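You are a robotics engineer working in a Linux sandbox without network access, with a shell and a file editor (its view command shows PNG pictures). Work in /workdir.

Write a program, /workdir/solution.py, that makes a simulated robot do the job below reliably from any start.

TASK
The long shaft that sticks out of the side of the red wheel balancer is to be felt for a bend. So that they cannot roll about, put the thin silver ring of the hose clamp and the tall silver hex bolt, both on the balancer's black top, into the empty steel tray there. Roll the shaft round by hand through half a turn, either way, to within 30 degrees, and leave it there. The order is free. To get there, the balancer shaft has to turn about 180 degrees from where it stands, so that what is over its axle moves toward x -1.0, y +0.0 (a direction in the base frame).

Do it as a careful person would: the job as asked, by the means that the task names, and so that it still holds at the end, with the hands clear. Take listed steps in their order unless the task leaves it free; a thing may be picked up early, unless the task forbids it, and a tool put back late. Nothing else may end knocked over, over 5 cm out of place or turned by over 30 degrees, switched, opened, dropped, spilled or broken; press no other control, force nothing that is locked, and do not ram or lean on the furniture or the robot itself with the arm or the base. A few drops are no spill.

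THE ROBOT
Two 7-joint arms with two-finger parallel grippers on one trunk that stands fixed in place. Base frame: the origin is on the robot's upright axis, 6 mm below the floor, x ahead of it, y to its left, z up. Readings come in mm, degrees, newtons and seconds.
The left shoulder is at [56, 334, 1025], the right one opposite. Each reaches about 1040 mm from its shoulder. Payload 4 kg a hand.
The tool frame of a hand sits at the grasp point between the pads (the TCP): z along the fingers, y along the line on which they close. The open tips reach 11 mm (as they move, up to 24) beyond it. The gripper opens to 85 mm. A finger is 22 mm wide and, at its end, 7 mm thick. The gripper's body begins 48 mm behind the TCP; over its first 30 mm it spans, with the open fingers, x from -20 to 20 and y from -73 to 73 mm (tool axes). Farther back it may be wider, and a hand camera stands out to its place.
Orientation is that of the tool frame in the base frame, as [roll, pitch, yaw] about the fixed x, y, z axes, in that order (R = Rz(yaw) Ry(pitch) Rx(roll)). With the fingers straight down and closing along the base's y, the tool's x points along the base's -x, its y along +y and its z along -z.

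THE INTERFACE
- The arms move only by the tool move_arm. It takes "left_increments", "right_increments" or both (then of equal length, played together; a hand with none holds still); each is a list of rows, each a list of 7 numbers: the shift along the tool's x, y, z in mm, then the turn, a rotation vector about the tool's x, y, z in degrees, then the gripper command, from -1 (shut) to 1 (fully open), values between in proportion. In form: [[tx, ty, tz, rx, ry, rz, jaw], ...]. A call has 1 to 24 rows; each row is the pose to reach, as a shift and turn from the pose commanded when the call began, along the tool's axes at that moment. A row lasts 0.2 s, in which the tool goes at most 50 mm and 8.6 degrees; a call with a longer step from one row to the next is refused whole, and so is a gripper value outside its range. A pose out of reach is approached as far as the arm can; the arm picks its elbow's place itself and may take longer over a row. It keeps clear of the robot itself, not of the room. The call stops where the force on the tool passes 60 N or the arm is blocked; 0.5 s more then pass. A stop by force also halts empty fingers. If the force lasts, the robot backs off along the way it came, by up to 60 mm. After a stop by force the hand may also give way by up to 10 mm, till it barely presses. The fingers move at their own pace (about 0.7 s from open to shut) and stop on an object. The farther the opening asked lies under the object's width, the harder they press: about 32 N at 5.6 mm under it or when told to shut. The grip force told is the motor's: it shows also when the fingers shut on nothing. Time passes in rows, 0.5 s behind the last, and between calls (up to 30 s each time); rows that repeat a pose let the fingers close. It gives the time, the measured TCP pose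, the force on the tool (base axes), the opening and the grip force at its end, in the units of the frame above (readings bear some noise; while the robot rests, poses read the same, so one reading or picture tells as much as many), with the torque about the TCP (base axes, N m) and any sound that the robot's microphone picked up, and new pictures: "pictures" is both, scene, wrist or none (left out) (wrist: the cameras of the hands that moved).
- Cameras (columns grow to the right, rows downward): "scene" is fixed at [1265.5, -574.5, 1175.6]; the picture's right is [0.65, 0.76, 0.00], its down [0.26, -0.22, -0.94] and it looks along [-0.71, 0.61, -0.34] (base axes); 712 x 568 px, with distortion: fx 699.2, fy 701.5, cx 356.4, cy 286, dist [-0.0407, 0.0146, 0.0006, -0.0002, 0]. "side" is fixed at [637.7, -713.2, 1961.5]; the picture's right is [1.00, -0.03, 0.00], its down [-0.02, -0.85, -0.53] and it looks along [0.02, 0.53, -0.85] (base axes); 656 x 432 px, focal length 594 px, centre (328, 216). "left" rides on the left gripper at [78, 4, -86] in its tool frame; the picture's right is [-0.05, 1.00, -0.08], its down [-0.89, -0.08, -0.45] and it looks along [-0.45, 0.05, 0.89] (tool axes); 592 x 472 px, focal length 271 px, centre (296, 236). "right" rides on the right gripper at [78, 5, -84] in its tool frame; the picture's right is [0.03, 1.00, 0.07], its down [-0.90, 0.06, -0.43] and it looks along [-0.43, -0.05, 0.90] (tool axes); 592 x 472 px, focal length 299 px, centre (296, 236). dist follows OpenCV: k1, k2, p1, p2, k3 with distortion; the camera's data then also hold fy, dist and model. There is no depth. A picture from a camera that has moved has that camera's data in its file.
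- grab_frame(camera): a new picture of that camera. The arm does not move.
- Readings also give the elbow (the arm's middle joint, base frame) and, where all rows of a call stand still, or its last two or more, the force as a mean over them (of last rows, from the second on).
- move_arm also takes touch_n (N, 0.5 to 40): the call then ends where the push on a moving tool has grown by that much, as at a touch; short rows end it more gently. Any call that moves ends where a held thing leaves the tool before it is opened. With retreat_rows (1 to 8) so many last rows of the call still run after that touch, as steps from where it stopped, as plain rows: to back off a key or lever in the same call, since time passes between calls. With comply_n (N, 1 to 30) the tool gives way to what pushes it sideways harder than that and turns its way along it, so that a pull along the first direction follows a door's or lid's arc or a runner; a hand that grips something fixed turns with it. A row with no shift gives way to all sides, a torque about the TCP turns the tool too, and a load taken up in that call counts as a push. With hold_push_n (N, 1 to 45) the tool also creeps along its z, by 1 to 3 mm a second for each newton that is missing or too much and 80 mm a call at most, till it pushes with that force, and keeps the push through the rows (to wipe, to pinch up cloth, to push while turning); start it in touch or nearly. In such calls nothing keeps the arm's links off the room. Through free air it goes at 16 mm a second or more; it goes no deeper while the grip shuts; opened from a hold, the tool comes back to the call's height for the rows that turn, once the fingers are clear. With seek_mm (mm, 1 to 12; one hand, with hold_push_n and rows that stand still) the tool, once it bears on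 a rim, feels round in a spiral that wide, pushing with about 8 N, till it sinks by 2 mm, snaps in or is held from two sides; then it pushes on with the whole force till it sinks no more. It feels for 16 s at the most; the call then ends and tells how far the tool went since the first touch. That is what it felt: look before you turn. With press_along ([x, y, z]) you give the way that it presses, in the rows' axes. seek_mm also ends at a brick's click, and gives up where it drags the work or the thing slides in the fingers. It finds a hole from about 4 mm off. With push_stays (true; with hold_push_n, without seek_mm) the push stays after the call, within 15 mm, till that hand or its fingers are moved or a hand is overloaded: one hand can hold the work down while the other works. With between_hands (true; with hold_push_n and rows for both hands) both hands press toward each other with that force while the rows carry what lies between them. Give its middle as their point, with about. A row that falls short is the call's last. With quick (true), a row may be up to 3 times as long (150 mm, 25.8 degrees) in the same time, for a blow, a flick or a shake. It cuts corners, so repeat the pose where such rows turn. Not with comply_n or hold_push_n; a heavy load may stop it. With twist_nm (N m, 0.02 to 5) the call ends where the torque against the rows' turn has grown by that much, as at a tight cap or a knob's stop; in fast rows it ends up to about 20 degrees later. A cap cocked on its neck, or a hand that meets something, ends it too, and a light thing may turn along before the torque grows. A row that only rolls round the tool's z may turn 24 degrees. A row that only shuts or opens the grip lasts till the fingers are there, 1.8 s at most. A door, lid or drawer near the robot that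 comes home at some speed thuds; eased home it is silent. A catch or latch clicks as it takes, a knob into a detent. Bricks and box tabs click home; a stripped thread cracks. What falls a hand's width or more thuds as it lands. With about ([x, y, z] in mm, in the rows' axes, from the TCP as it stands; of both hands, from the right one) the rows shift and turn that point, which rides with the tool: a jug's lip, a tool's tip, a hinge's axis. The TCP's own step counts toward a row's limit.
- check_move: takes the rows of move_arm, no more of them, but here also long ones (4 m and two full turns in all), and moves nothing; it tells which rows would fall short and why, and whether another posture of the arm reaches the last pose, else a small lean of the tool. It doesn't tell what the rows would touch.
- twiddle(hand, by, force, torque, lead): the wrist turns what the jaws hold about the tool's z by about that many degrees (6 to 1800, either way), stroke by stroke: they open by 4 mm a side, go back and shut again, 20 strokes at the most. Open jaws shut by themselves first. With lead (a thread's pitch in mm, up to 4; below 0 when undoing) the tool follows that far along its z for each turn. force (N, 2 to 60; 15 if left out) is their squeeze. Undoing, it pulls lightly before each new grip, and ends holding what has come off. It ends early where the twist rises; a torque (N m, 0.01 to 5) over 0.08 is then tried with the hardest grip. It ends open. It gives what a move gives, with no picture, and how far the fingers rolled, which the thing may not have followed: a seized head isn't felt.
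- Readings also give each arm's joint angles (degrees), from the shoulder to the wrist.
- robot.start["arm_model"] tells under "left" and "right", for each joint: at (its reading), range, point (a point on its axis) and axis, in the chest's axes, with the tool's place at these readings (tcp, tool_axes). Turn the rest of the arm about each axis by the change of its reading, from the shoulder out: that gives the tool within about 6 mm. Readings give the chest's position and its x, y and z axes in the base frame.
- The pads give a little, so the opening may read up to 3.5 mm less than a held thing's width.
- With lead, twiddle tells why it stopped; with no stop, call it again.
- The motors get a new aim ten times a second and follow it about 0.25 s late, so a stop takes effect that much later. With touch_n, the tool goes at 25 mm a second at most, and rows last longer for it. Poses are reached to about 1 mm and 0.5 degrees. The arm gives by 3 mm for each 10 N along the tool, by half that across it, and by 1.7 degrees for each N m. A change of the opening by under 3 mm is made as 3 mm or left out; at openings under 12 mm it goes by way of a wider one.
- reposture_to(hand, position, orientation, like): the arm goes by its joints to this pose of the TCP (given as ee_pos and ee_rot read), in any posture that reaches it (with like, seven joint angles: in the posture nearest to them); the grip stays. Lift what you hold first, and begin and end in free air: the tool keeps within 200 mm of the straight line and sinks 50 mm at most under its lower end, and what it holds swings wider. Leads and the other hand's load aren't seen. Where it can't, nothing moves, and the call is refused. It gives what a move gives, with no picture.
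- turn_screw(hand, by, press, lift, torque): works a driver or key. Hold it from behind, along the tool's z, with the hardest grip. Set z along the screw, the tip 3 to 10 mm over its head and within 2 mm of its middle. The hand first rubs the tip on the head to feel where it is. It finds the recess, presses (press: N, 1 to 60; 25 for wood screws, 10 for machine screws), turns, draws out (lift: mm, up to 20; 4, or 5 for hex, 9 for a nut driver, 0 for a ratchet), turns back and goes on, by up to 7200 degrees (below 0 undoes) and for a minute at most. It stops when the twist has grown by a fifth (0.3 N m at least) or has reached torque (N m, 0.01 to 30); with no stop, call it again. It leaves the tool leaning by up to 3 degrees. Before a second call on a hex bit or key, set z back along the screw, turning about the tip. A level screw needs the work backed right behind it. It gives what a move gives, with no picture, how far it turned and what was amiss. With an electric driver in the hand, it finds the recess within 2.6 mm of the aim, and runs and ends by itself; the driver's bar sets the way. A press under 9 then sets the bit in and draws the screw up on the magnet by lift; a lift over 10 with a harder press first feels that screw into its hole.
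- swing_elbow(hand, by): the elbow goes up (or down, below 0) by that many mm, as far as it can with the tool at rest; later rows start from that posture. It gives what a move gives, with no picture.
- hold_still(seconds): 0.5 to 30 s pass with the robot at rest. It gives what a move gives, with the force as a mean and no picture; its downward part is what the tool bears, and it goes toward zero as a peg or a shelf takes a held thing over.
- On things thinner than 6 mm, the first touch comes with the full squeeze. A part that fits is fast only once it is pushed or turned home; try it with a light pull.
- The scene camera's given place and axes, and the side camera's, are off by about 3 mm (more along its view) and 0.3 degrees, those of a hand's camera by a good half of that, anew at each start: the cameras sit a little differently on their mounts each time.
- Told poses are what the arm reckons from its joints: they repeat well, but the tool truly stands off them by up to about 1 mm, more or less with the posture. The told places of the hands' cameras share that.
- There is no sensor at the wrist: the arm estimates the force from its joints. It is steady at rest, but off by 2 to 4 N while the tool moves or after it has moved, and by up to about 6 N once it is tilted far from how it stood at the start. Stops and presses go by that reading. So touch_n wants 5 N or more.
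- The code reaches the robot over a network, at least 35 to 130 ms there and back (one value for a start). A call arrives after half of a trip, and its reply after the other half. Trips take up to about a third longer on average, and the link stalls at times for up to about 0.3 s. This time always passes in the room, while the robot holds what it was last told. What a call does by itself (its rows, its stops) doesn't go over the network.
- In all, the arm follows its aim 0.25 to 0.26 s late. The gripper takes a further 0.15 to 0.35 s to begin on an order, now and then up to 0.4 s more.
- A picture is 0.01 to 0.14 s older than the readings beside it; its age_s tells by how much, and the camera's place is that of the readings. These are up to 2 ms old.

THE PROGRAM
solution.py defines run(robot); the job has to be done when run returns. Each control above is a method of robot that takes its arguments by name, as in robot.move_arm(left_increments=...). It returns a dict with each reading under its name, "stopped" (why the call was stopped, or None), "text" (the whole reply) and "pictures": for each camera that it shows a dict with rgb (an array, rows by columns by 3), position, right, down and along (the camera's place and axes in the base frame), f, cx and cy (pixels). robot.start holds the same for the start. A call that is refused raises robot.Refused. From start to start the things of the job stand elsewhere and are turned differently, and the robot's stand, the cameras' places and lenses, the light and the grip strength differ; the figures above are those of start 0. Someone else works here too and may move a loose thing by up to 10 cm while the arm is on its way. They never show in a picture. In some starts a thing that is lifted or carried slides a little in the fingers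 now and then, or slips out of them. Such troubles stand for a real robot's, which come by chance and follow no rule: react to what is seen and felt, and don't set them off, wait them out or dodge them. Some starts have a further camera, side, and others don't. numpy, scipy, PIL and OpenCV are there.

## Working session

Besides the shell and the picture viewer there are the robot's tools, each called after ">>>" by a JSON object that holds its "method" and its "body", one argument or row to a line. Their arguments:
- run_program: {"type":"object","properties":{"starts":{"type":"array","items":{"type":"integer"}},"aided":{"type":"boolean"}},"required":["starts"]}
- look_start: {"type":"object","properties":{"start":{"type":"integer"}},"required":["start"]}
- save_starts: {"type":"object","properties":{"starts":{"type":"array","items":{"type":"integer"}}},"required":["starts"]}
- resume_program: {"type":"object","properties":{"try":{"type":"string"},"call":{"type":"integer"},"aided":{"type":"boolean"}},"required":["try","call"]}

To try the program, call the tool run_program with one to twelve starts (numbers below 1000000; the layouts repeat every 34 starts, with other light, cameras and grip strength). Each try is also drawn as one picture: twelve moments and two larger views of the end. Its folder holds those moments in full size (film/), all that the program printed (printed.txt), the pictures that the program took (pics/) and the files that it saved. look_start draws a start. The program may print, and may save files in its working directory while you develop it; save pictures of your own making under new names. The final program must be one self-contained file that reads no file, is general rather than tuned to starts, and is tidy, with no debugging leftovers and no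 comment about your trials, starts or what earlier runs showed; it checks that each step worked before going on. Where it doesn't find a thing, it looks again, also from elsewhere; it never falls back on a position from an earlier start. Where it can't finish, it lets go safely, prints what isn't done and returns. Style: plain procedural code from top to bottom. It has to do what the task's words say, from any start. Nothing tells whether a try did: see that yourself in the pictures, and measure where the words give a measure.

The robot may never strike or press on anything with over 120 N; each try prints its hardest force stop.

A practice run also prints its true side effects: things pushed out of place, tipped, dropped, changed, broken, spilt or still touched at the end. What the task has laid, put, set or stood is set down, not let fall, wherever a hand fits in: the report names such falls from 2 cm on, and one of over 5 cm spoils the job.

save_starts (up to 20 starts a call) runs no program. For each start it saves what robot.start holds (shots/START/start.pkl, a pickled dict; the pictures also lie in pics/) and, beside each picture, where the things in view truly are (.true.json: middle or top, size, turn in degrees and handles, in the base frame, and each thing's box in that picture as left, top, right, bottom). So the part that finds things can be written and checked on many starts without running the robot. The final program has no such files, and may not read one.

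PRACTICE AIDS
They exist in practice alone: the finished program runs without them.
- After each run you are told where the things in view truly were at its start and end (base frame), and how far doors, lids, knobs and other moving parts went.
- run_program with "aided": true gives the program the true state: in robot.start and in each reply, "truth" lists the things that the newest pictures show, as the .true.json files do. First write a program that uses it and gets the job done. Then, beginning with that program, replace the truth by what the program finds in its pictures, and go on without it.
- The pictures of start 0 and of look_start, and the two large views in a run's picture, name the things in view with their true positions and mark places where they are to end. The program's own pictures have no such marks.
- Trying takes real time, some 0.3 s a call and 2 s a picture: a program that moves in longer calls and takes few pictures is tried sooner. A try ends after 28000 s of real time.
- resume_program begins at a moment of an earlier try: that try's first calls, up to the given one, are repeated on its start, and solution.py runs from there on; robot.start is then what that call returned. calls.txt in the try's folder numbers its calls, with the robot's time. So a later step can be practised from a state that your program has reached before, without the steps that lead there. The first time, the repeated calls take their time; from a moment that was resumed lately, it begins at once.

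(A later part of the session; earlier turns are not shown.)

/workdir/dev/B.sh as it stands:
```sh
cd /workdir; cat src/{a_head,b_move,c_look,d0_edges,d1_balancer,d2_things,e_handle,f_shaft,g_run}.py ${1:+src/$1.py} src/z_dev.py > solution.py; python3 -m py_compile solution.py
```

```bash
cd /workdir && cat src/f_shaft.py src/g_run.py src/x_topple.py src/z_dev.py; cat dev/lib.py dev/L.sh dev/c1.py dev/c3.py; cat dev/t7.py | head -40; cat dev/t8.py | head -50
```

```text
# ---------------------------------------------------------------- rolling the shaft

def look_at_flange(job, hand):
    return look_at(job, hand, vectors(0, -20, SHAFT_Z), vectors(30, -195, 130))


def shaft_pose(shaft, tilt, lean, back=-5.0):
    """The tool pose on the shaft, or this far back from it, with the wrist leaning to the front."""
    axes = turn("y", -lean) @ tool_axes(-90, tilt)
    return shaft.place + (0, SHAFT_GRIP_Y, SHAFT_Z) - back * axes[:, 2], axes


def plan_strokes(job, shaft):
    """The hand, its tilt along the shaft and its first lean that keep the arm at ease all through a stroke."""
    options = []
    for hand, tilt, first in product(HANDS, range(-20, 36, 5), (0, 10, 20)):
        cost = max(awkwardness(job, hand, *shaft_pose(shaft, tilt, lean, back))
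                   for lean, back in product(np.linspace(first, first + STROKE, 9), (-5, 50)))
        options.append((cost + first / 6 - tilt / 30, hand, tilt, first))
    cost, hand, tilt, first = min(options)
    if cost == np.inf:
        raise Trouble("the shaft is out of reach")
    return hand, tilt, first


def stroke(job, shaft, angle):
    """Grip the shaft from above, roll its top toward the front by this angle, and let go."""
    hand, tilt, first = plan_strokes(job, shaft)
    begin = first + max(-angle, 0)
    job.opening[hand] = 60
    travel(job, hand, *shaft_pose(shaft, tilt, begin, 60))
    raise_elbow(job, hand)
    try:
        if follow(job, hand, between(tool_pose(job, hand), shaft_pose(shaft, tilt, begin), eased(12)), touch_n=10):
            raise Trouble("the fingers did not come down beside the shaft")
        set_opening(job, hand, 0)
        if abs(grip_width(job, hand) - 2 * SHAFT_RADIUS) > 6:
            raise Trouble("the shaft is not in the fingers")
        before = tool_pose(job, hand)[1]
        stopped = follow(job, hand, [shaft_pose(shaft, tilt, begin + share * angle) for share in eased(abs(angle) / 5)])
        swing = Rotation.from_matrix(tool_pose(job, hand)[1] @ before.T).as_rotvec(degrees=True)
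        job.rolled -= SHAFT_FOLLOWS * swing[1]
        if stopped:
            raise Trouble(f"the {hand} arm {stopped}")
    finally:
        set_opening(job, hand, 60)
        place, axes = tool_pose(job, hand)
        move(job, hand, place - 65 * axes[:, 2], axes, step=15)


def locate_shaft(job, hand):
    """Picture the shaft from the front and from the back. Returns it, and a picture of the marks on its flange."""
    for y, z in ((-120, 130), (-90, 170), (-150, 170)):
        with suppress(Trouble):
            withdraw(job, hand)
            views = [view for x in (-80, 70) for view in look_at(job, hand, vectors(0, y, SHAFT_Z), vectors(x, y, z))]
            flange_views = look_at_flange(job, hand)
            shaft = views and find_shaft(views + flange_views)
            if shaft:
                return shaft, flange_views
    raise Trouble("the shaft is not seen")


def roll_shaft(job):
    """Roll the shaft stroke by stroke until the marks on its flange show half a turn."""
    hand = take_turn(job, plan_strokes(job, solid(SHAFT))[0])
    shaft, first_views = locate_shaft(job, hand)
    for _ in range(5):
        missing = (180 - job.rolled) / SHAFT_FOLLOWS
        count = int(np.ceil(abs(missing) / STROKE))
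        try:
            for _ in range(count):
                stroke(job, shaft, missing / count)
        except Trouble as trouble:
            print(f"Looking again, since {trouble}.")
        withdraw(job, hand)
        seen = measure_roll(shaft, first_views, look_at_flange(job, hand))
        withdraw(job, hand)
        if seen is not None:
            job.rolled += wrap(seen - job.rolled)
        if abs(job.rolled - 180) < 12:
            return
    raise Trouble(f"the shaft has turned by {job.rolled:.0f} degrees")


# ---------------------------------------------------------------- the job

def run(robot):
    job = SimpleNamespace(robot=robot, reading=robot.start, origin=np.zeros(3), axes=np.eye(3),
                          opening=dict.fromkeys(HANDS, FULL_OPENING), camera_error={}, first_views=[],
                          tray=None, things={}, tried={RING: [], BOLT: []}, rolled=0.0)
    loose = [RING, BOLT]
    try:
        job.first_views = find_balancer(job)
        loose = put_things_away(job, job.first_views)
        roll_shaft(job)
        loose = put_things_away(job)
    except (Trouble, robot.Refused) as trouble:
        print(f"Giving up, since {trouble}.")
    for hand in HANDS:
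        with suppress(Trouble, robot.Refused):
            withdraw(job, hand)
    for name in loose:
        print(f"Not done: the {name} is not seen in the tray.")
    if abs(job.rolled - 180) > 30:
        print("Not done: the shaft is not rolled through half a turn.")


_pta = put_things_away
def put_things_away(job, views=None):
    if views:
        take_stock(job, views); b = job.things[BOLT]; hand = nearest_hand(job, b.place)
        vs = look_closely(job, hand, b.place)
        g = choose_grip(job, hand, b, possible_grips(b, heading_of(b.place - shoulder(job, hand))), vs)
        rng = np.random.default_rng(int(abs(job.origin[2]) * 1000))
        try:
            pick_up(job, hand, b, g); set_opening(job, hand, 24)
            d = level(g.heading + rng.choice([-1, 1]) * rng.uniform(90, 110))
            move(job, hand, g.place + 25 * UP, g.axes)
            follow(job, hand, [(g.place + 25 * UP + s * d, g.axes) for s in (15, 40)] + [(g.place + 60 * UP + 40 * d, g.axes)])
        except Trouble as e: print(e)
        withdraw(job, hand)
    return _pta(job)
def roll_shaft(job): job.rolled = 180
def find_bolt(job, views, near):
    t = [t for x in DEV['views'] for t in (x['truth']['things'] if isinstance(x['truth'], dict) else x['truth'] or []) if 'bolt' in t['name']][-1]
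    p = (np.array(t['centre']) - job.origin) @ job.axes; up = t['tilt'] < 30
    rows = grid(p[0] + np.arange(-3, 4), p[1] + np.arange(-3, 4), [4 * over_tray(job.tray, p)], [0] if up else range(0, 360, 5))
    row = best_rows(bolt_score(views, 1, up), rows, 1)[0]
    return SimpleNamespace(name=BOLT, place=row[:3] * (1, 1, 0), yaw=row[3], upright=up)


import pickle as _pk, time as _time
DEV = {'truth': None, 'views': []}
def log(*a):
    with open('log.txt', 'a') as f, np.printoptions(precision=1, suppress=True, linewidth=200): print(*[round(x, 2) if isinstance(x, float) else x for x in a], file=f)
class _Spy:
    def __init__(s, r): s.r = r; s.start = r.start; s.Refused = r.Refused; s.n = 0; s.last = r.start; s.see(r.start)
    def see(s, g):
        t = g.get('truth')
        if t: DEV['truth'] = t['things'] if isinstance(t, dict) else t
    def __getattr__(s, name):
        def call(**k):
            import sys
            who = []; f = sys._getframe(1)
            while f and f.f_code.co_name != 'run': who.append(f.f_code.co_name); f = f.f_back
            who = '<'.join(who)
            try: g = getattr(s.r, name)(**k)
            except s.r.Refused as e: log('REFUSED', name, who, e); raise
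            s.n += 1; s.see(g)
            if name == 'grab_frame':
                p = dict(g['pictures'][k['camera']]); p['rgb'] = cv2.imencode('.png', p['rgb'])[1]
                job = DEV.get('job')
                DEV['views'].append(dict(n=s.n, who=who, cam=k['camera'], pic=p, reading={a: b for a, b in s.last.items() if a not in ('pictures', 'arm_model')}, truth=g.get('truth'), frame=job and (job.origin, job.axes)))
                log(s.n, 'PIC', k['camera'], who, [(x['name'][-5:], x['centre'], x.get('now', x.get('tilt'))) for x in DEV['truth'] or [] if x['name'][-4:] in ('lamp', 'tray', 'bolt', 'haft')])
            elif name != 'check_move':
                s.last = g; h = k.get('hand') or ('left' if 'left_increments' in k else 'right')
                extra = [l for l in g['text'].split('\n') if not l.startswith(('left', 'right', 'chest', 'time_s'))]
                log(s.n, g['time_s'], h[0], who.replace('follow<', ''), g[h + '_ee_pos'], 'F', g[h + '_wrist_force'], 'w', g[h + '_gripper_width'], g[h + '_grip_force'], 'q', [round(a) for a in g[h + '_joint angles']], 'elbY', round(((g[h + '_elbow'] - DEV['job'].origin) @ DEV['job'].axes)[1]), (g['stopped'] or '')[:90], [e for e in extra if 'leant' in e] or '')
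            return g
        return call
_run = run
_park = park
def park(job, *a):
    DEV['job'] = job
    return _park(job, *a)
def run(robot):
    t = _time.process_time()
    try: _run(_Spy(robot))
    finally:
        log('cpu', _time.process_time() - t)
        _pk.dump((robot.start, DEV['views']), open('views.pkl', 'wb'))
from common import *
import types,sys
def build(parts):
    g=types.ModuleType('sol'); g.log=lambda *a: None
    for p in parts: exec(compile(open(f'/workdir/src/{p}.py').read(),p,'exec'),g.__dict__)
    return g
def things(t): return t['things'] if isinstance(t,dict) else t
def mkjob(S,s,o,R,reading=None):
    return S.SimpleNamespace(robot=S.SimpleNamespace(start=s),reading=reading or s,origin=o,axes=R,opening={'left':85.,'right':85.},things={},tray=None,camera_error=s.get('ce',{}))
def mkview(S,s,x,o,R): return S.make_view(mkjob(S,s,o,R,x['reading']),x['cam'],x['pic'])
def goodframe(i,v):
    o,R=tframe(load(i%34)[1])
    for x in v:
        for t in things(x['truth'] or []):
            if 'spin' in t['name']:
                d=np.array(t['centre'])-o; a=np.arctan2(d[1],d[0])-np.arctan2(539.5,365)
                return o,np.array([[np.cos(a),-np.sin(a),0],[np.sin(a),np.cos(a),0],[0,0,1]])
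    return o,R
def allruns(): return sorted(os.path.basename(os.path.dirname(f)) for f in glob.glob('/workdir/runs/0[01]*/views.pkl') if os.path.basename(os.path.dirname(f))[:3]>='008')
def show(r,n):
    for k in range(0,len(r),n): print(*r[k:k+n])
def pmap(f,xs):
    from multiprocessing import Pool
    return Pool(2).map(f,xs,1)
import time
cv2.setNumThreads(1)
def draw(S,w,P,k=2,col=(0,255,0),im=None,gamma=.6):
    if im is None: im=cv2.resize(((w.rgb/255.)**gamma*255).astype(np.uint8),None,fx=k,fy=k,interpolation=cv2.INTER_CUBIC)
    for u in S.project(w,P.reshape(-1,3)): cv2.circle(im,tuple(np.round((u+.5)*k-.5).astype(int).tolist()),1,col,-1)
    return im
def run_views(S,i):
    s,v=V(i); o,R=goodframe(int(i.split('start')[1]),v); o=tframe(things([x for x in v if x['cam']=='scene'][0]['truth']))[0]
    s['ce']={}
    for h in ('left','right'):
        job=mkjob(S,s,np.zeros(3),np.eye(3)); job.robot.grab_frame=lambda camera: s; s['ce'][h]=S.camera_error(job,h)
    return s,v,o,R
grep -v PIC /workdir/runs/$1/log.txt | sed -E 's/<put_things_away|<take_stock|<put_away|<roll_shaft|<survey|<look_closely//g; s/, / /g; s/look_at_shaft/LS/; s/carry_to_tray/carry/; s/\["stopped.*got"/[/; s/: the force on the tool changed.*got//' | grep -E '^[0-9]|^REF|^#'
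from t8 import *
def one(i):
    s,v,o,R=run_views(S,i); out=[]; done=[]; job=mkjob(S,s,o,R); G=groups(v); idx={id(x):k for k,x in enumerate(v)}
    for g in G:
        T=tru(g,'bolt',o,R); Tt=tru(v[:idx[id(g[-1])]+1],'tray',o,R)[-1]; Tr=tru(v[:idx[id(g[-1])]+1],'clamp',o,R)[-1]
        if not T: T=tru(v[:idx[id(g[-1])]+1],'bolt',o,R)[-1:]
        if np.linalg.norm(T[0][0]-T[-1][0])>3: continue
        W=[mkview(S,s,y,o,R) for y in g]; p,yaw,x=T[-1]; up=x['tilt']<30
        job.tray=S.SimpleNamespace(place=Tt[0]*(1,1,0),yaw=Tt[1],length=Tt[2]['size'][0],width=Tt[2]['size'][1])
        near=None
        if len(g)<7:
            r=g[len(g)//2]['reading']; h=g[0]['cam']; d=R.T@S.turn('xyz',r[h+'_ee_rot'])@S.BEST_SIGHT; e=W[len(g)//2].eye; near=e-d*e[2]/d[2]
        key=(len(g),*np.round(p/20),*np.round(W[0].eye/15),*np.round(Tr[0]/20))
        if key in done: continue
        done.append(key)
        f=lambda sg: S.bolt_score(W,sg,True)
        c=[S.climb(f(1),r,(1,1,0,0),1)[1] for r in S.distinct(S.best_rows(f(2),S.resting_places(job.tray,near,4,[0]),300),12,8)]
        out.append(dict(run=i,ks=[idx[id(y)] for y in g],near=near,tray=job.tray,bolt=p,up=up,ring=Tr[0]-4*S.level(Tr[1]),c=np.array(c)))
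    return out
if __name__=='__main__':
    D=sum(pmap(one,allruns()),[]); pickle.dump(D,open('/tmp/D.pkl','wb')); print(len(D))
from lib import *
D=pickle.load(open('/tmp/D.pkl','rb')); F=pickle.load(open('/tmp/F.pkl','rb'))
np.set_printoptions(precision=2,suppress=True,linewidth=170)
def base(M,l=1.5): return np.sqrt(np.maximum(M[:,:,0].sum(1)/np.maximum(M[:,:,1].sum(1),l),0))
def pv(M,l=1.5): return (np.sqrt(np.maximum(M[:,:,0]*M[:,:,1],0)).sum(1)/np.maximum(M[:,:,1].sum(1),l))
A={'base':lambda M,b,e:base(M).mean()**2,'pv':lambda M,b,e:pv(M).mean()**2,'pvw':lambda M,b,e:(pv(M)@[.3,.1,.2,.4])**2,'geo':lambda M,b,e:np.prod(pv(M)**[.3,.1,.25,.35])**2,
'b':lambda M,b,e:-b,'e':lambda M,b,e:-e,'base-b':lambda M,b,e:base(M).mean()**2-.3*np.clip(b-.2,0,.5),'geo-b':lambda M,b,e:np.prod(pv(M)**[.3,.1,.25,.35])**2-.3*np.clip(b-.2,0,.5),'geo0':lambda M,b,e:np.prod(base(M)**[.3,.1,.25,.35])**2}
for k,f in A.items():
    for close in (0,1):
        G=[x for x in F if (D[x[0]]['near'] is not None)==close and not (close and x[1] and np.linalg.norm((D[x[0]]['near']-x[5][:3]))>90)]; sc=np.array([f(*x[2:5]) for x in G]); l=np.array([x[1] for x in G])
        print(k,close,l.sum(),np.sort(sc[l])[:7],np.sort(sc[~l])[::-1][:7])
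from lib import *
S=build(['a_head','b_move','d0_edges','d1_balancer','d2_things'])
def tru(xs,n,o,R):
    out=[]
    for x in xs:
        for t in things(x['truth'] or []):
            if n in t['name']: out.append(((np.array(t['centre'])-o)@R,t.get('yaw',0)-S.heading_of(R[:,0]),t))
    return out
def one(i):
    s,v,o,R=run_views(S,i); t=time.time(); W=[mkview(S,s,x,o,R) for x in v[3:10]]
    T=S.find_tray(W); p,yaw,x=tru(v[3:10],'tray',o,R)[-1]
    out='%s %.2f %s %.0fs'%(i[9:],T.score,np.round([*(T.place-p)[:2],S.wrap(2*(T.yaw-yaw))/2,*(np.array([T.length,T.width,T.height])-x['size'])]).astype(int),time.time()-t)
    for n,f,more,st in (('clamp',S.ring_score,([12],[19.5]),(1,1,1,.5)),('bolt',S.standing_bolt_score,([0],[58]),(1,1,0,1))):
        t=time.time(); c=S.distinct(S.best_rows(f(W,2),S.places_on_top(4,12,*more),300),12,8)
        c=sorted((S.climb(f(W,1),r,st,1) for r in c),key=lambda a:-a[0]); p,yaw,x=tru(v[3:10],n,o,R)[-1]
        if n=='clamp': p=p-4*S.level(yaw)
        sec=max([0]+[a for a,r in c if np.linalg.norm(r[:2]-c[0][1][:2])>8])
        out+=' | %.2f %.2f %s %.0fs'%(c[0][0],sec,np.round([*(c[0][1][:2]-p[:2]),c[0][1][2]-x['size'][2]*(n=='clamp'),c[0][1][3]-(x['size'][1]/2 if n=='clamp' else x['size'][2])],1),time.time()-t)
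    return out
if __name__=='__main__': show(pmap(one,allruns()),1)
from t7 import *
def NS(v): return max(7,sum('survey<find_balancer' in x['who'] for x in v))
def groups(v):
    G=[]; k=0
    while k<len(v):
        n=NS(v) if 'survey' in v[k]['who'] else 3 if 'look_closely' in v[k]['who'] else 0
        if n:
            g=[x for x in v[k:k+n] if x['who']==v[k]['who']]; G.append(g); k+=len(g)
        else: k+=1
    return G
def one(i):
    s,v,o,R=run_views(S,i); out=[]; done=[]
    for g in groups(v):
        T=tru(g,'bolt',o,R)
        if not T: continue
        p,yaw,x=T[-1]; W=[mkview(S,s,y,o,R) for y in g]; up=x['tilt']<30
        if len(g)<7 and sum(S.sample(w.clear,S.project(w,p))>0 and S.angle_between(p-w.eye,w.axes[:,2])<35 for w in W)<3: continue
        key=(len(g),*np.round(p/20))
        if key in done: continue
        done.append(key); t=time.time(); z=4*(p[2]>31 if up else 0); r=[int(i[9:]),len(g),up,z]
        for u in (True,False):
            f=lambda sg: S.bolt_score(W,sg,u)
            c=S.distinct(S.best_rows(f(2),S.places_on_top(4 if u else 6,10,[z],[0] if u else range(0,360,20),near=None if len(g)==7 else p),300),15,10)
            c=sorted((S.climb(f(1),r,(1,1,0,0 if u else 3),1) for r in c),key=lambda a:-a[0])
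            near=[a for a in c if np.linalg.norm(a[1][:2]-p[:2])<6 and u==up]
            r+=[max([0]+[a[0] for a in c if not any(a is b for b in near)])]
            if u==up: e=[near[0][0],*(near[0][1]-np.r_[p,0])[:2],*S.bolt_parts(W,1,u,near[0][1][None])[:,0]] if near else [0]*8
        out.append(r+e+[time.time()-t])
    return out
if __name__=='__main__':
    np.set_printoptions(precision=2,suppress=True,linewidth=150,threshold=99999)
    A=np.array(sum(pmap(one,sys.argv[1:] or allruns()),[])); np.save('/tmp/A.npy',A)
    A=A[np.argsort(A[:,6]-np.maximum(A[:,4],A[:,5]))]; print(len(A)); print(A[:25]); print(A[A[:,2]==0]); B=A[A[:,2]==1]; print(B.min(0),B.mean(0),B.max(0),sep='\n')
```

```bash
cd /workdir && bash dev/B.sh && ls runs | tail -30 && du -sh runs && df -h . | tail -1
```

```text
009_start126
009_start135
010_start105
010_start108
010_start115
010_start120
010_start127
010_start129
010_start132
010_start134
011_start136
011_start138
011_start143
011_start149
012_start137
012_start138
012_start139
012_start140
012_start141
012_start142
012_start149
012_start154
013_start144
013_start145
013_start146
013_start147
013_start148
013_start150
013_start151
013_start152
3.1G	runs
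/dev/vda        252G  4.7G   77G   6% /
```

>>> {"method": "run_program", "body": {
  "starts": [170,171]
}}

```text
start 170: the program ran to its end; ended at 295 s after 141 calls; force stops 0; side effects: none; picture: runs/014_start170/film.png
truly, at the start (base frame, mm): hose clamp middle [871.0, 145.0, 774.0], turned 178.0 degrees; parts tray middle [647.0, 134.0, 785.0], turned 100.0 degrees; M12 x 50 hex bolt middle [901.0, 4.0, 796.0], turned 136.0 degrees; balancer shaft middle [662.0, -283.0, 681.0], turned to -0.0 degrees (shut 0.0, open 360.0); wheel weight middle [622.0, 288.0, 774.0], turned 3.0 degrees; wheel weight middle [623.0, 336.0, 774.0], turned -11.0 degrees; wheel weight middle [642.0, 381.0, 774.0], turned 6.0 degrees; wheel weight middle [629.0, 423.0, 774.0], turned 5.0 degrees; pin punch middle [814.0, -29.0, 773.0], turned 11.0 degrees
truly, at the end (base frame, mm): hose clamp middle [655.0, 185.0, 778.0], turned -123.0 degrees; parts tray middle [647.0, 134.0, 785.0], turned 100.0 degrees; M12 x 50 hex bolt middle [658.0, 82.0, 800.0], turned 76.0 degrees; balancer shaft middle [662.0, -283.0, 680.0], turned to 186.5 degrees (shut 0.0, open 360.0); wheel weight middle [623.0, 336.0, 774.0], turned -11.0 degrees; wheel weight middle [622.0, 288.0, 774.0], turned 3.0 degrees; wheel weight middle [642.0, 381.0, 774.0], turned 6.0 degrees; wheel weight middle [629.0, 423.0, 774.0], turned 5.0 degrees
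truly, parts that move: balancer shaft turns from 0 (shut) to 360 (open) degrees: -0 at the start, -0 to 186.5 on the way, 186.5 at the end; balancer calibrate button slides from 0 (shut) to 4 (open) mm: -0 at the start, -0 to -0 on the way, -0 at the end; balancer spin button slides from 0 (shut) to 4 (open) mm: -0 at the start, -0 to -0 on the way, -0 at the end

start 171: the program ran to its end; ended at 347 s after 170 calls; force stops 0; side effects: none; picture: runs/014_start171/film.png
truly, at the start (base frame, mm): hose clamp middle [667.0, 342.0, 763.0], turned 134.0 degrees; parts tray middle [693.0, 145.0, 774.0], turned 179.0 degrees; M12 x 50 hex bolt middle [943.0, 133.0, 786.0], turned 58.0 degrees; balancer shaft middle [634.0, -308.0, 670.0], turned to -0.0 degrees (shut 0.0, open 360.0); wheel weight middle [582.0, 298.0, 763.0], turned 0.0 degrees; wheel weight middle [580.0, 353.0, 763.0], turned -10.0 degrees; wheel weight middle [592.0, 399.0, 763.0], turned -2.0 degrees; pin punch middle [777.0, -23.0, 762.0], turned 30.0 degrees; wheel weight middle [596.0, 443.0, 763.0], turned -5.0 degrees
truly, at the end (base frame, mm): hose clamp middle [636.0, 147.0, 767.0], turned 162.0 degrees; parts tray middle [693.0, 145.0, 774.0], turned 179.0 degrees; M12 x 50 hex bolt middle [750.0, 144.0, 790.0], turned 94.0 degrees; balancer shaft middle [634.0, -308.0, 670.0], turned to 179.0 degrees (shut 0.0, open 360.0); wheel weight middle [580.0, 353.0, 763.0], turned -10.0 degrees; wheel weight middle [582.0, 298.0, 763.0], turned 0.0 degrees; wheel weight middle [592.0, 399.0, 763.0], turned -2.0 degrees; wheel weight middle [596.0, 443.0, 763.0], turned -5.0 degrees
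truly, parts that move: balancer shaft turns from 0 (shut) to 360 (open) degrees: -0 at the start, -0 to 179 on the way, 179 at the end; balancer calibrate button slides from 0 (shut) to 4 (open) mm: -0 at the start, -0 to -0 on the way, -0 at the end; balancer spin button slides from 0 (shut) to 4 (open) mm: -0 at the start, -0 to -0 on the way, -0 at the end; balancer mode switch turns from 0 (shut) to 90 (open) degrees: -0 at the start, -0 to -0 on the way, -0 at the end; balancer power switch turns from 0 (shut) to 90 (open) degrees: -0 at the start, -0 to -0 on the way, -0 at the end
Looking again, since the hose clamp is no longer where it was.
```

```bash
cd /workdir && for r in 145 148 150 151; do echo == $r; cat runs/013_start$r/printed.txt | head -12; grep -E "^# grip|slide_clear" runs/013_start$r/log.txt | grep -v PIC | sed -E 's/<put_things_away|<take_stock|<put_away//g; s/q \[.*elbY//' | cut -c1-170 | head -24; done
```

```text
== 145
Looking again, since there is no room to grip the bolt.
Looking again, since there is no room to grip the bolt.
Looking again, since there is no room to grip the bolt.
Looking again, since there is no room to grip the bolt.
Looking again, since there is no room to grip the bolt.
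Looking again, since there is no room to grip the bolt.
Looking again, since there is no room to grip the bolt.
Looking again, since there is no room to grip the bolt.
Looking again, since there is no room to grip the bolt.
Looking again, since there is no room to grip the bolt.
Looking again, since there is no room to grip the bolt.
Looking again, since there is no room to grip the bolt.
66 131.2 l set_opening<slide_clear [693.2, 186.5, 880.0] F [0.9, 0.6, -0.8] w 0.0 19.1  670  
67 132.9 l move<travel<slide_clear [776.4, 241.5, 872.3] F [1.8, -0.1, -0.9] w 0.0 18.8  690  
68 135.9 l lower_to_touch<slide_clear [775.0, 241.5, 814.7] F [2.7, 0.3, -0.6] w 0.0 19.5  693  
69 139.2 l lower_to_touch<slide_clear [775.6, 241.8, 802.9] F [1.4, 1.7, 0.4] w 0.0 18.4  692 stopped in row 13 (left hand): the force on the tool changed by as much as w
70 143.4 l slide_clear [747.4, 263.1, 802.7] F [2.2, 0.4, 0.7] w 0.0 15.1  707  
71 145.2 l move<rise<slide_clear [747.6, 262.8, 874.2] F [1.6, 2.3, -0.7] w 0.0 18.9  707  
72 147.4 l set_opening<slide_clear [747.6, 262.7, 873.8] F [1.6, 2.3, -0.9] w 85.3 0.0  707  
# grip hose clamp [ -0.4 648.6  23.6] 44.6 10 58 4.11 7.89
== 148
Looking again, since there is no room to grip the bolt.
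Looking again, since there is no room to grip the bolt.
Looking again, since there is no room to grip the bolt.
Looking again, since there is no room to grip the bolt.
Looking again, since there is no room to grip the bolt.
Looking again, since there is no room to grip the bolt.
Looking again, since there is no room to grip the bolt.
Looking again, since the left arm stopped in row 7 (left hand): the held thing left the tool; the commanded pose is now the measured one.
# grip hose clamp [115.4 449.   24.4] 5.96 20 58 4.45 6.04
89 171.2 l set_opening<slide_clear [846.4, 77.4, 867.4] F [3.4, -1.8, -1.2] w 0.0 30.4  433  
90 173.1 l move<travel<slide_clear [954.2, 104.4, 865.1] F [3.5, -1.6, -2.0] w 0.0 30.2  436  
91 176.1 l lower_to_touch<slide_clear [954.2, 104.1, 807.7] F [2.3, -1.9, -3.6] w 0.0 30.5  430  
92 179.5 l lower_to_touch<slide_clear [954.9, 104.2, 797.3] F [3.1, -1.8, -3.1] w 0.0 30.2  429 stopped in row 14 (left hand): the force on the tool changed by as much as
93 183.7 l slide_clear [921.6, 89.8, 796.4] F [1.7, -1.3, -1.7] w 0.0 31.1  394  
94 185.5 l move<rise<slide_clear [921.6, 89.6, 871.9] F [2.2, -1.7, -1.7] w 0.0 30.5  405  
95 187.7 l set_opening<slide_clear [921.7, 89.7, 872.0] F [2.3, -1.9, -1.9] w 85.3 0.1  405  
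102 202.1 l set_opening<slide_clear [845.1, 77.0, 867.3] F [2.2, -0.8, -1.3] w 0.0 28.3  429  
103 204.6 l move<travel<slide_clear [946.4, 97.5, 865.7] F [1.6, -0.4, -2.6] w 0.0 29.0  425  
104 208.4 l lower_to_touch<slide_clear [946.7, 97.9, 809.0] F [1.3, -2.1, -1.1] w 0.0 28.6  420  
105 211.8 l lower_to_touch<slide_clear [947.5, 97.6, 797.2] F [0.7, -1.7, 0.2] w 0.0 27.9  419 stopped in row 14 (left hand): the force on the tool changed by as much as 
106 216.0 l slide_clear [912.5, 91.8, 797.1] F [1.5, -0.8, -1.0] w 0.0 28.6  384  
107 217.8 l move<rise<slide_clear [912.4, 91.7, 872.2] F [2.9, -1.7, -2.1] w 0.0 28.7  396  
108 220.0 l set_opening<slide_clear [912.4, 91.5, 872.3] F [2.9, -1.8, -2.2] w 84.7 0.1  396  
143 291.8 l set_opening<slide_clear [843.7, 60.6, 867.1] F [1.1, -0.1, -0.7] w 0.0 22.6  434  
144 293.7 l move<travel<slide_clear [940.8, 94.9, 865.5] F [1.1, -0.6, -1.5] w 0.0 22.6  407  
145 296.7 l lower_to_touch<slide_clear [941.5, 94.5, 808.2] F [2.0, -0.3, -1.7] w 0.0 22.8  403  
146 299.8 l lower_to_touch<slide_clear [941.4, 95.5, 797.4] F [3.6, 0.4, 0.0] w 0.0 21.9  402 stopped in row 12 (left hand): the force on the tool changed by as much as w
147 304.0 l slide_clear [906.7, 89.6, 796.9] F [2.8, 0.7, -2.0] w 0.0 22.4  370  
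148 305.8 l move<rise<slide_clear [906.6, 89.3, 871.9] F [1.8, -1.9, -1.3] w 0.0 23.5  380  
149 308.0 l set_opening<slide_clear [906.6, 89.4, 871.8] F [1.7, -2.0, -1.3] w 85.3 0.0  380  
159 334.2 l set_opening<slide_clear [843.3, 60.4, 868.1] F [1.7, 0.0, -1.1] w 0.0 30.6  496  
160 336.3 l move<travel<slide_clear [927.7, 91.1, 865.4] F [2.9, 0.2, 0.2] w 0.0 30.8  443  
== 150
Looking again, since the hose clamp is not in the fingers.
Looking again, since the fingers did not come down on the bolt.
Looking again, since the fingers did not come down on the bolt.
Looking again, since the fingers did not come down on the bolt.
Looking again, since the fingers did not come down on the bolt.
Looking again, since the fingers did not come down on the bolt.
Looking again, since the fingers did not come down on the bolt.
Looking again, since the fingers did not come down on the bolt.
Looking again, since the fingers did not come down on the bolt.
Looking again, since the fingers did not come down on the bolt.
Looking again, since the fingers did not come down on the bolt.
Looking again, since the left arm stopped in row 9 (left hand): the held thing left the tool; the commanded pose is now the measured one.
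# grip hose clamp [ 14.3 672.1  23.5] -27.13 5 52 2.58 9.42
97 183.8 l set_opening<slide_clear [787.0, 26.5, 877.0] F [-1.3, -0.4, 0.8] w 0.0 30.5  511  
98 186.0 l move<travel<slide_clear [848.7, 78.7, 878.2] F [-1.9, -1.1, 0.9] w 0.0 30.6  529  
99 189.8 l lower_to_touch<slide_clear [848.1, 79.1, 819.2] F [0.1, -1.5, 4.1] w 0.0 30.4  530  
100 193.5 l lower_to_touch<slide_clear [849.4, 78.9, 806.0] F [-0.2, -1.5, 4.1] w 0.0 30.8  530 stopped in row 14 (left hand): the force on the tool changed by as much as
101 197.7 l slide_clear [868.0, 108.3, 806.1] F [-3.7, -2.7, 4.0] w 0.0 30.4  547  
102 199.7 l move<rise<slide_clear [868.3, 107.9, 879.1] F [-3.2, -0.7, 0.7] w 0.0 30.5  546  
103 201.9 l set_opening<slide_clear [868.3, 108.0, 878.7] F [-2.8, -0.9, 1.0] w 85.1 0.1  546  
110 212.5 l set_opening<slide_clear [788.5, 26.8, 876.9] F [-3.0, -1.5, 0.0] w 0.0 30.8  513  
111 214.2 l move<travel<slide_clear [867.1, 99.2, 877.8] F [-2.3, -1.8, 1.3] w 0.0 30.4  538  
112 217.2 l lower_to_touch<slide_clear [867.1, 99.7, 819.9] F [-2.4, -2.8, 3.2] w 0.0 30.2  537  
113 220.6 l lower_to_touch<slide_clear [867.8, 99.1, 805.8] F [-3.7, -1.5, 8.7] w 0.0 30.8  537  
# grip hose clamp [ 15.3 589.6  22.4] 1.26 5 61 7.94 4.06
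168 314.1 l set_opening<slide_clear [809.1, 46.6, 877.4] F [-2.5, -0.2, 0.3] w 0.0 29.9  519  
169 316.4 l move<travel<slide_clear [867.8, 98.9, 877.2] F [-1.9, -1.8, 0.7] w 0.0 29.6  536  
170 319.4 l lower_to_touch<slide_clear [867.3, 98.7, 819.1] F [-1.8, -0.5, 2.2] w 0.0 29.6  535  
171 323.1 l lower_to_touch<slide_clear [867.9, 98.4, 805.6] F [-0.8, 0.5, 2.5] w 0.0 30.0  534 stopped in row 14 (left hand): the force on the tool changed by as much as 
172 327.3 l slide_clear [860.8, 133.1, 804.7] F [-0.8, -0.9, 2.9] w 0.0 29.9  557  
173 329.8 l move<rise<slide_clear [860.9, 134.0, 879.1] F [-0.4, -1.7, 1.7] w 0.0 30.5  558  
174 331.8 l set_opening<slide_clear [860.9, 134.0, 879.6] F [-0.5, -1.6, 1.6] w 85.1 0.0  558  
181 341.4 l set_opening<slide_clear [809.0, 46.2, 877.8] F [-2.5, -1.5, 3.1] w 0.0 28.4  515  
182 343.1 l move<travel<slide_clear [869.5, 109.6, 877.6] F [-1.1, -0.6, 2.3] w 0.0 28.1  537  
183 346.1 l lower_to_touch<slide_clear [869.6, 109.3, 819.5] F [-1.3, -1.5, 5.2] w 0.0 28.3  539  
184 349.6 l lower_to_touch<slide_clear [870.1, 109.0, 805.3] F [-3.7, -1.6, 9.4] w 0.0 29.1  539  
== 151
Looking again, since the fingers did not come down on the bolt.
Looking again, since there is no room to grip the bolt.
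Looking again, since the fingers did not come down on the bolt.
Looking again, since the fingers did not come down on the bolt.
Looking again, since there is no room to grip the bolt.
Looking again, since there is no room to grip the bolt.
# grip hose clamp [  1.7 552.3  24. ] -54.76 15 58 4.14 5.54
92 171.9 l set_opening<slide_clear [800.2, 49.9, 868.3] F [2.4, 0.6, -2.4] w 0.0 18.4  432  
93 173.7 l move<travel<slide_clear [882.1, 94.1, 868.2] F [1.4, -1.7, 0.2] w 0.0 18.0  435  
94 176.7 l lower_to_touch<slide_clear [882.6, 94.5, 810.2] F [3.7, -2.6, 0.3] w 0.0 17.6  433  
95 180.4 l lower_to_touch<slide_clear [882.6, 94.1, 796.5] F [2.3, -0.9, -0.5] w 0.0 18.0  433 stopped in row 14 (left hand): the force on the tool changed by as much as 
96 184.6 l slide_clear [871.5, 127.7, 796.2] F [4.6, -1.2, -1.4] w 0.0 18.5  457  
97 186.4 l move<rise<slide_clear [871.5, 127.5, 870.0] F [2.2, -1.6, -2.1] w 0.0 17.8  459  
98 188.6 l set_opening<slide_clear [871.4, 127.2, 870.0] F [2.3, -1.7, -1.4] w 84.8 0.1  459  
105 196.7 l set_opening<slide_clear [800.9, 49.2, 868.1] F [4.4, 0.0, -0.2] w 0.0 16.2  429  
106 198.6 l move<travel<slide_clear [882.2, 94.6, 867.6] F [1.9, -1.8, -0.2] w 0.0 15.9  433  
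107 201.6 l lower_to_touch<slide_clear [882.3, 94.1, 809.8] F [1.2, -2.8, -1.3] w 0.0 16.1  432  
108 204.9 l lower_to_touch<slide_clear [882.5, 93.8, 796.1] F [2.5, -3.6, 3.5] w 0.0 12.7  430  
135 246.5 l set_opening<slide_clear [801.2, 50.0, 867.5] F [3.8, -2.8, -1.5] w 0.0 17.2  435  
136 248.2 l move<travel<slide_clear [882.2, 94.6, 868.8] F [3.3, -1.4, -0.5] w 0.0 17.5  439  
137 251.2 l lower_to_touch<slide_clear [881.4, 94.4, 809.4] F [3.7, -2.5, -1.4] w 0.0 17.8  437  
138 254.7 l lower_to_touch<slide_clear [882.7, 93.8, 795.3] F [4.5, -1.1, 0.8] w 0.0 17.6  436 stopped in row 14 (left hand): the force on the tool changed by as much as 
139 258.9 l slide_clear [871.1, 126.6, 795.3] F [3.0, -0.9, -1.0] w 0.0 17.8  461  
140 260.7 l move<rise<slide_clear [870.2, 126.6, 869.5] F [2.9, -2.1, -1.5] w 0.0 17.9  463  
141 262.7 l set_opening<slide_clear [870.4, 127.1, 869.8] F [3.0, -1.9, -1.4] w 85.2 0.1  463  
148 270.5 l set_opening<slide_clear [800.5, 49.9, 868.3] F [2.6, -0.3, 0.5] w 0.0 17.4  432  
149 272.2 l move<travel<slide_clear [884.5, 91.9, 866.7] F [2.4, -2.6, -1.3] w 0.0 17.8  433  
150 275.2 l lower_to_touch<slide_clear [885.5, 91.7, 810.0] F [4.3, -0.5, 1.1] w 0.0 17.6  432  
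151 278.9 l lower_to_touch<slide_clear [885.7, 91.7, 796.4] F [3.2, -1.7, -0.5] w 0.0 17.0  432 stopped in row 14 (left hand): the force on the tool changed by as much as
152 283.1 l slide_clear [874.4, 124.9, 795.7] F [2.6, -1.5, -0.5] w 0.0 17.8  457  
```

View /workdir/runs/014_start171/film.png

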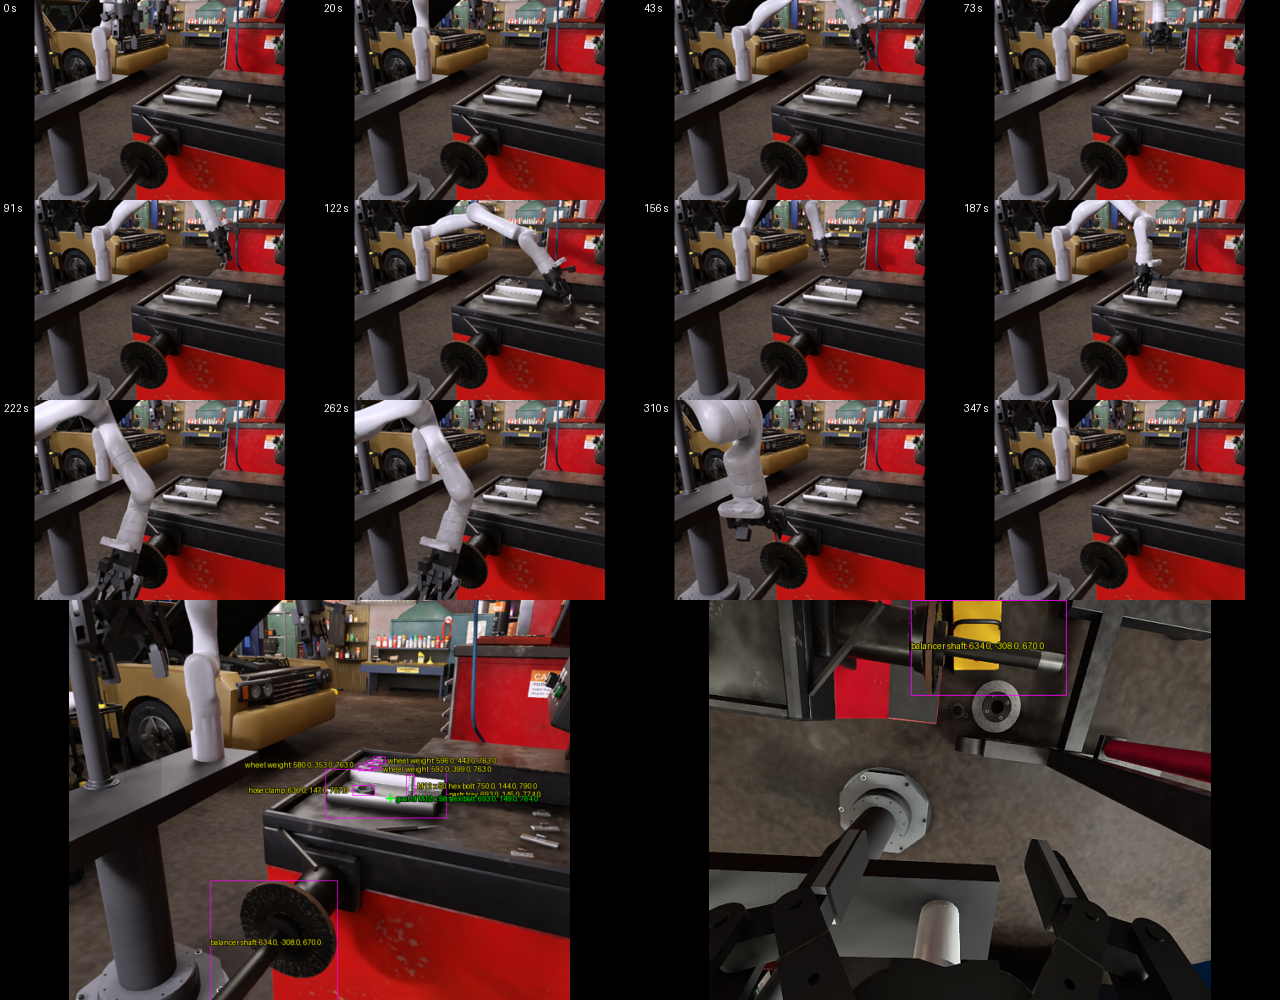

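```bash
cd /workdir && cat dev/common.py dev/v2.py; grep -n "def montage" -A14 dev/*.py | head -30
```

```text
import pickle,json,glob,os,numpy as np
def load(i):
    s=pickle.load(open(f'/workdir/shots/{i}/start.pkl','rb'))
    th=[]
    for f in glob.glob(f'/workdir/shots/{i}/pics/*.true.json'):
        for x in json.load(open(f))['things']:
            if not any(y['name']==x['name'] and y['centre']==x['centre'] for y in th): th.append(x)
    return s,th
def get(th,n): return [x for x in th if n in x['name']][0]
def tframe(th):
    sh=get(th,'shaft'); a=np.array(sh['axis']); a/=np.linalg.norm(a)
    Y=-a; X=np.cross(Y,[0,0,1]); R=np.c_[X,Y,[0,0,1]]
    o=np.array(sh['pivot']); o[2]+=87
    return o,R
def starts(): return sorted(int(x) for x in os.listdir('/workdir/shots'))
import cv2
def project(p,P):
    d=np.asarray(P,float)-p['position']
    z=d@p['along']; x=d@p['right']/z; y=d@p['down']/z
    if p.get('dist') is not None:
        k1,k2,p1,p2,k3=p['dist']; r2=x*x+y*y; g=1+k1*r2+k2*r2*r2+k3*r2**3
        x,y=x*g+2*p1*x*y+p2*(r2+2*x*x), y*g+p1*(r2+2*y*y)+2*p2*x*y
    return np.stack([p['cx']+p['f']*x,p['cy']+p.get('fy',p['f'])*y],-1),z
def ortho(p,o,R,xr,yr,z,res,off=-0.5):
    X,Y=np.meshgrid(np.arange(xr[0],xr[1],res),np.arange(yr[1],yr[0],-res))
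    P=np.stack([X,Y,X*0+z],-1)@R.T+o
    uv,zz=project(p,P); uv=(uv+off).astype(np.float32); uv[zz<=0]=-100
    return cv2.remap(p['rgb'],uv[...,0],uv[...,1],cv2.INTER_LINEAR)
def save(n,im): cv2.imwrite(n,np.ascontiguousarray(np.clip(im,0,255).astype(np.uint8)[...,::-1]) if im.ndim==3 else np.clip(im,0,255).astype(np.uint8))
from scipy.optimize import least_squares
def tri(obs,x0=(100,400,0)):
    r=least_squares(lambda X:np.concatenate([project(p,R@X+o)[0]-np.array(uv) for p,o,R,uv in obs]),x0)
    return r.x.round(1),np.abs(r.fun).max().round(1)
def views(d): return pickle.load(open(f'/workdir/runs/{d}/views.pkl','rb'))
def montage(ims,n,f='/tmp/a.png'):
    h=max(i.shape[0] for i in ims); w=max(i.shape[1] for i in ims)
    M=np.zeros((h*((len(ims)+n-1)//n),w*n,3),np.uint8)
    for k,i in enumerate(ims):
        if i.ndim==2: i=np.dstack([i]*3)
        M[k//n*h:k//n*h+i.shape[0],k%n*w:k%n*w+i.shape[1]]=np.clip(i,0,255)
    save(f,M)
def V(d):
    s,v=views(d)
    for x in v: x['pic']['rgb']=cv2.imdecode(x['pic']['rgb'],1)
    return s,v
from t7 import *
ims=[]
def crop(w,p,n=220,mm=100):
    u=S.project(w,p); k=n/(mm*w.focal[0]/((p-w.eye)@w.axes[:,2]))
    return cv2.warpAffine((w.rgb/255)**.8*255,np.array([[k,0,n/2-k*u[0]],[0,k,n/2-k*u[1]]]),(n,n),flags=cv2.INTER_CUBIC)
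if __name__=='__main__':
  for i in sys.argv[1:]:
    s,v,o,R=run_views(S,i); row=[]
    for x in v[3:]:
        for p,yaw,t in tru([x],'bolt',o,R):
            w=mkview(S,s,x,o,R)
            if S.sample(w.clear,S.project(w,p))>0 and (t['tilt']>30 or i[9:] not in('75','120','2','13')): row.append(crop(w,p))
    print(i,t,len(row)); ims+=[row[k] for k in np.linspace(0,len(row)-1,8).astype(int)]
  montage(ims,8)
dev/common.py:35:def montage(ims,n,f='/tmp/a.png'):
dev/common.py-36-    h=max(i.shape[0] for i in ims); w=max(i.shape[1] for i in ims)
dev/common.py-37-    M=np.zeros((h*((len(ims)+n-1)//n),w*n,3),np.uint8)
dev/common.py-38-    for k,i in enumerate(ims):
dev/common.py-39-        if i.ndim==2: i=np.dstack([i]*3)
dev/common.py-40-        M[k//n*h:k//n*h+i.shape[0],k%n*w:k%n*w+i.shape[1]]=np.clip(i,0,255)
dev/common.py-41-    save(f,M)
dev/common.py-42-def V(d):
dev/common.py-43-    s,v=views(d)
dev/common.py-44-    for x in v: x['pic']['rgb']=cv2.imdecode(x['pic']['rgb'],1)
dev/common.py-45-    return s,v
```

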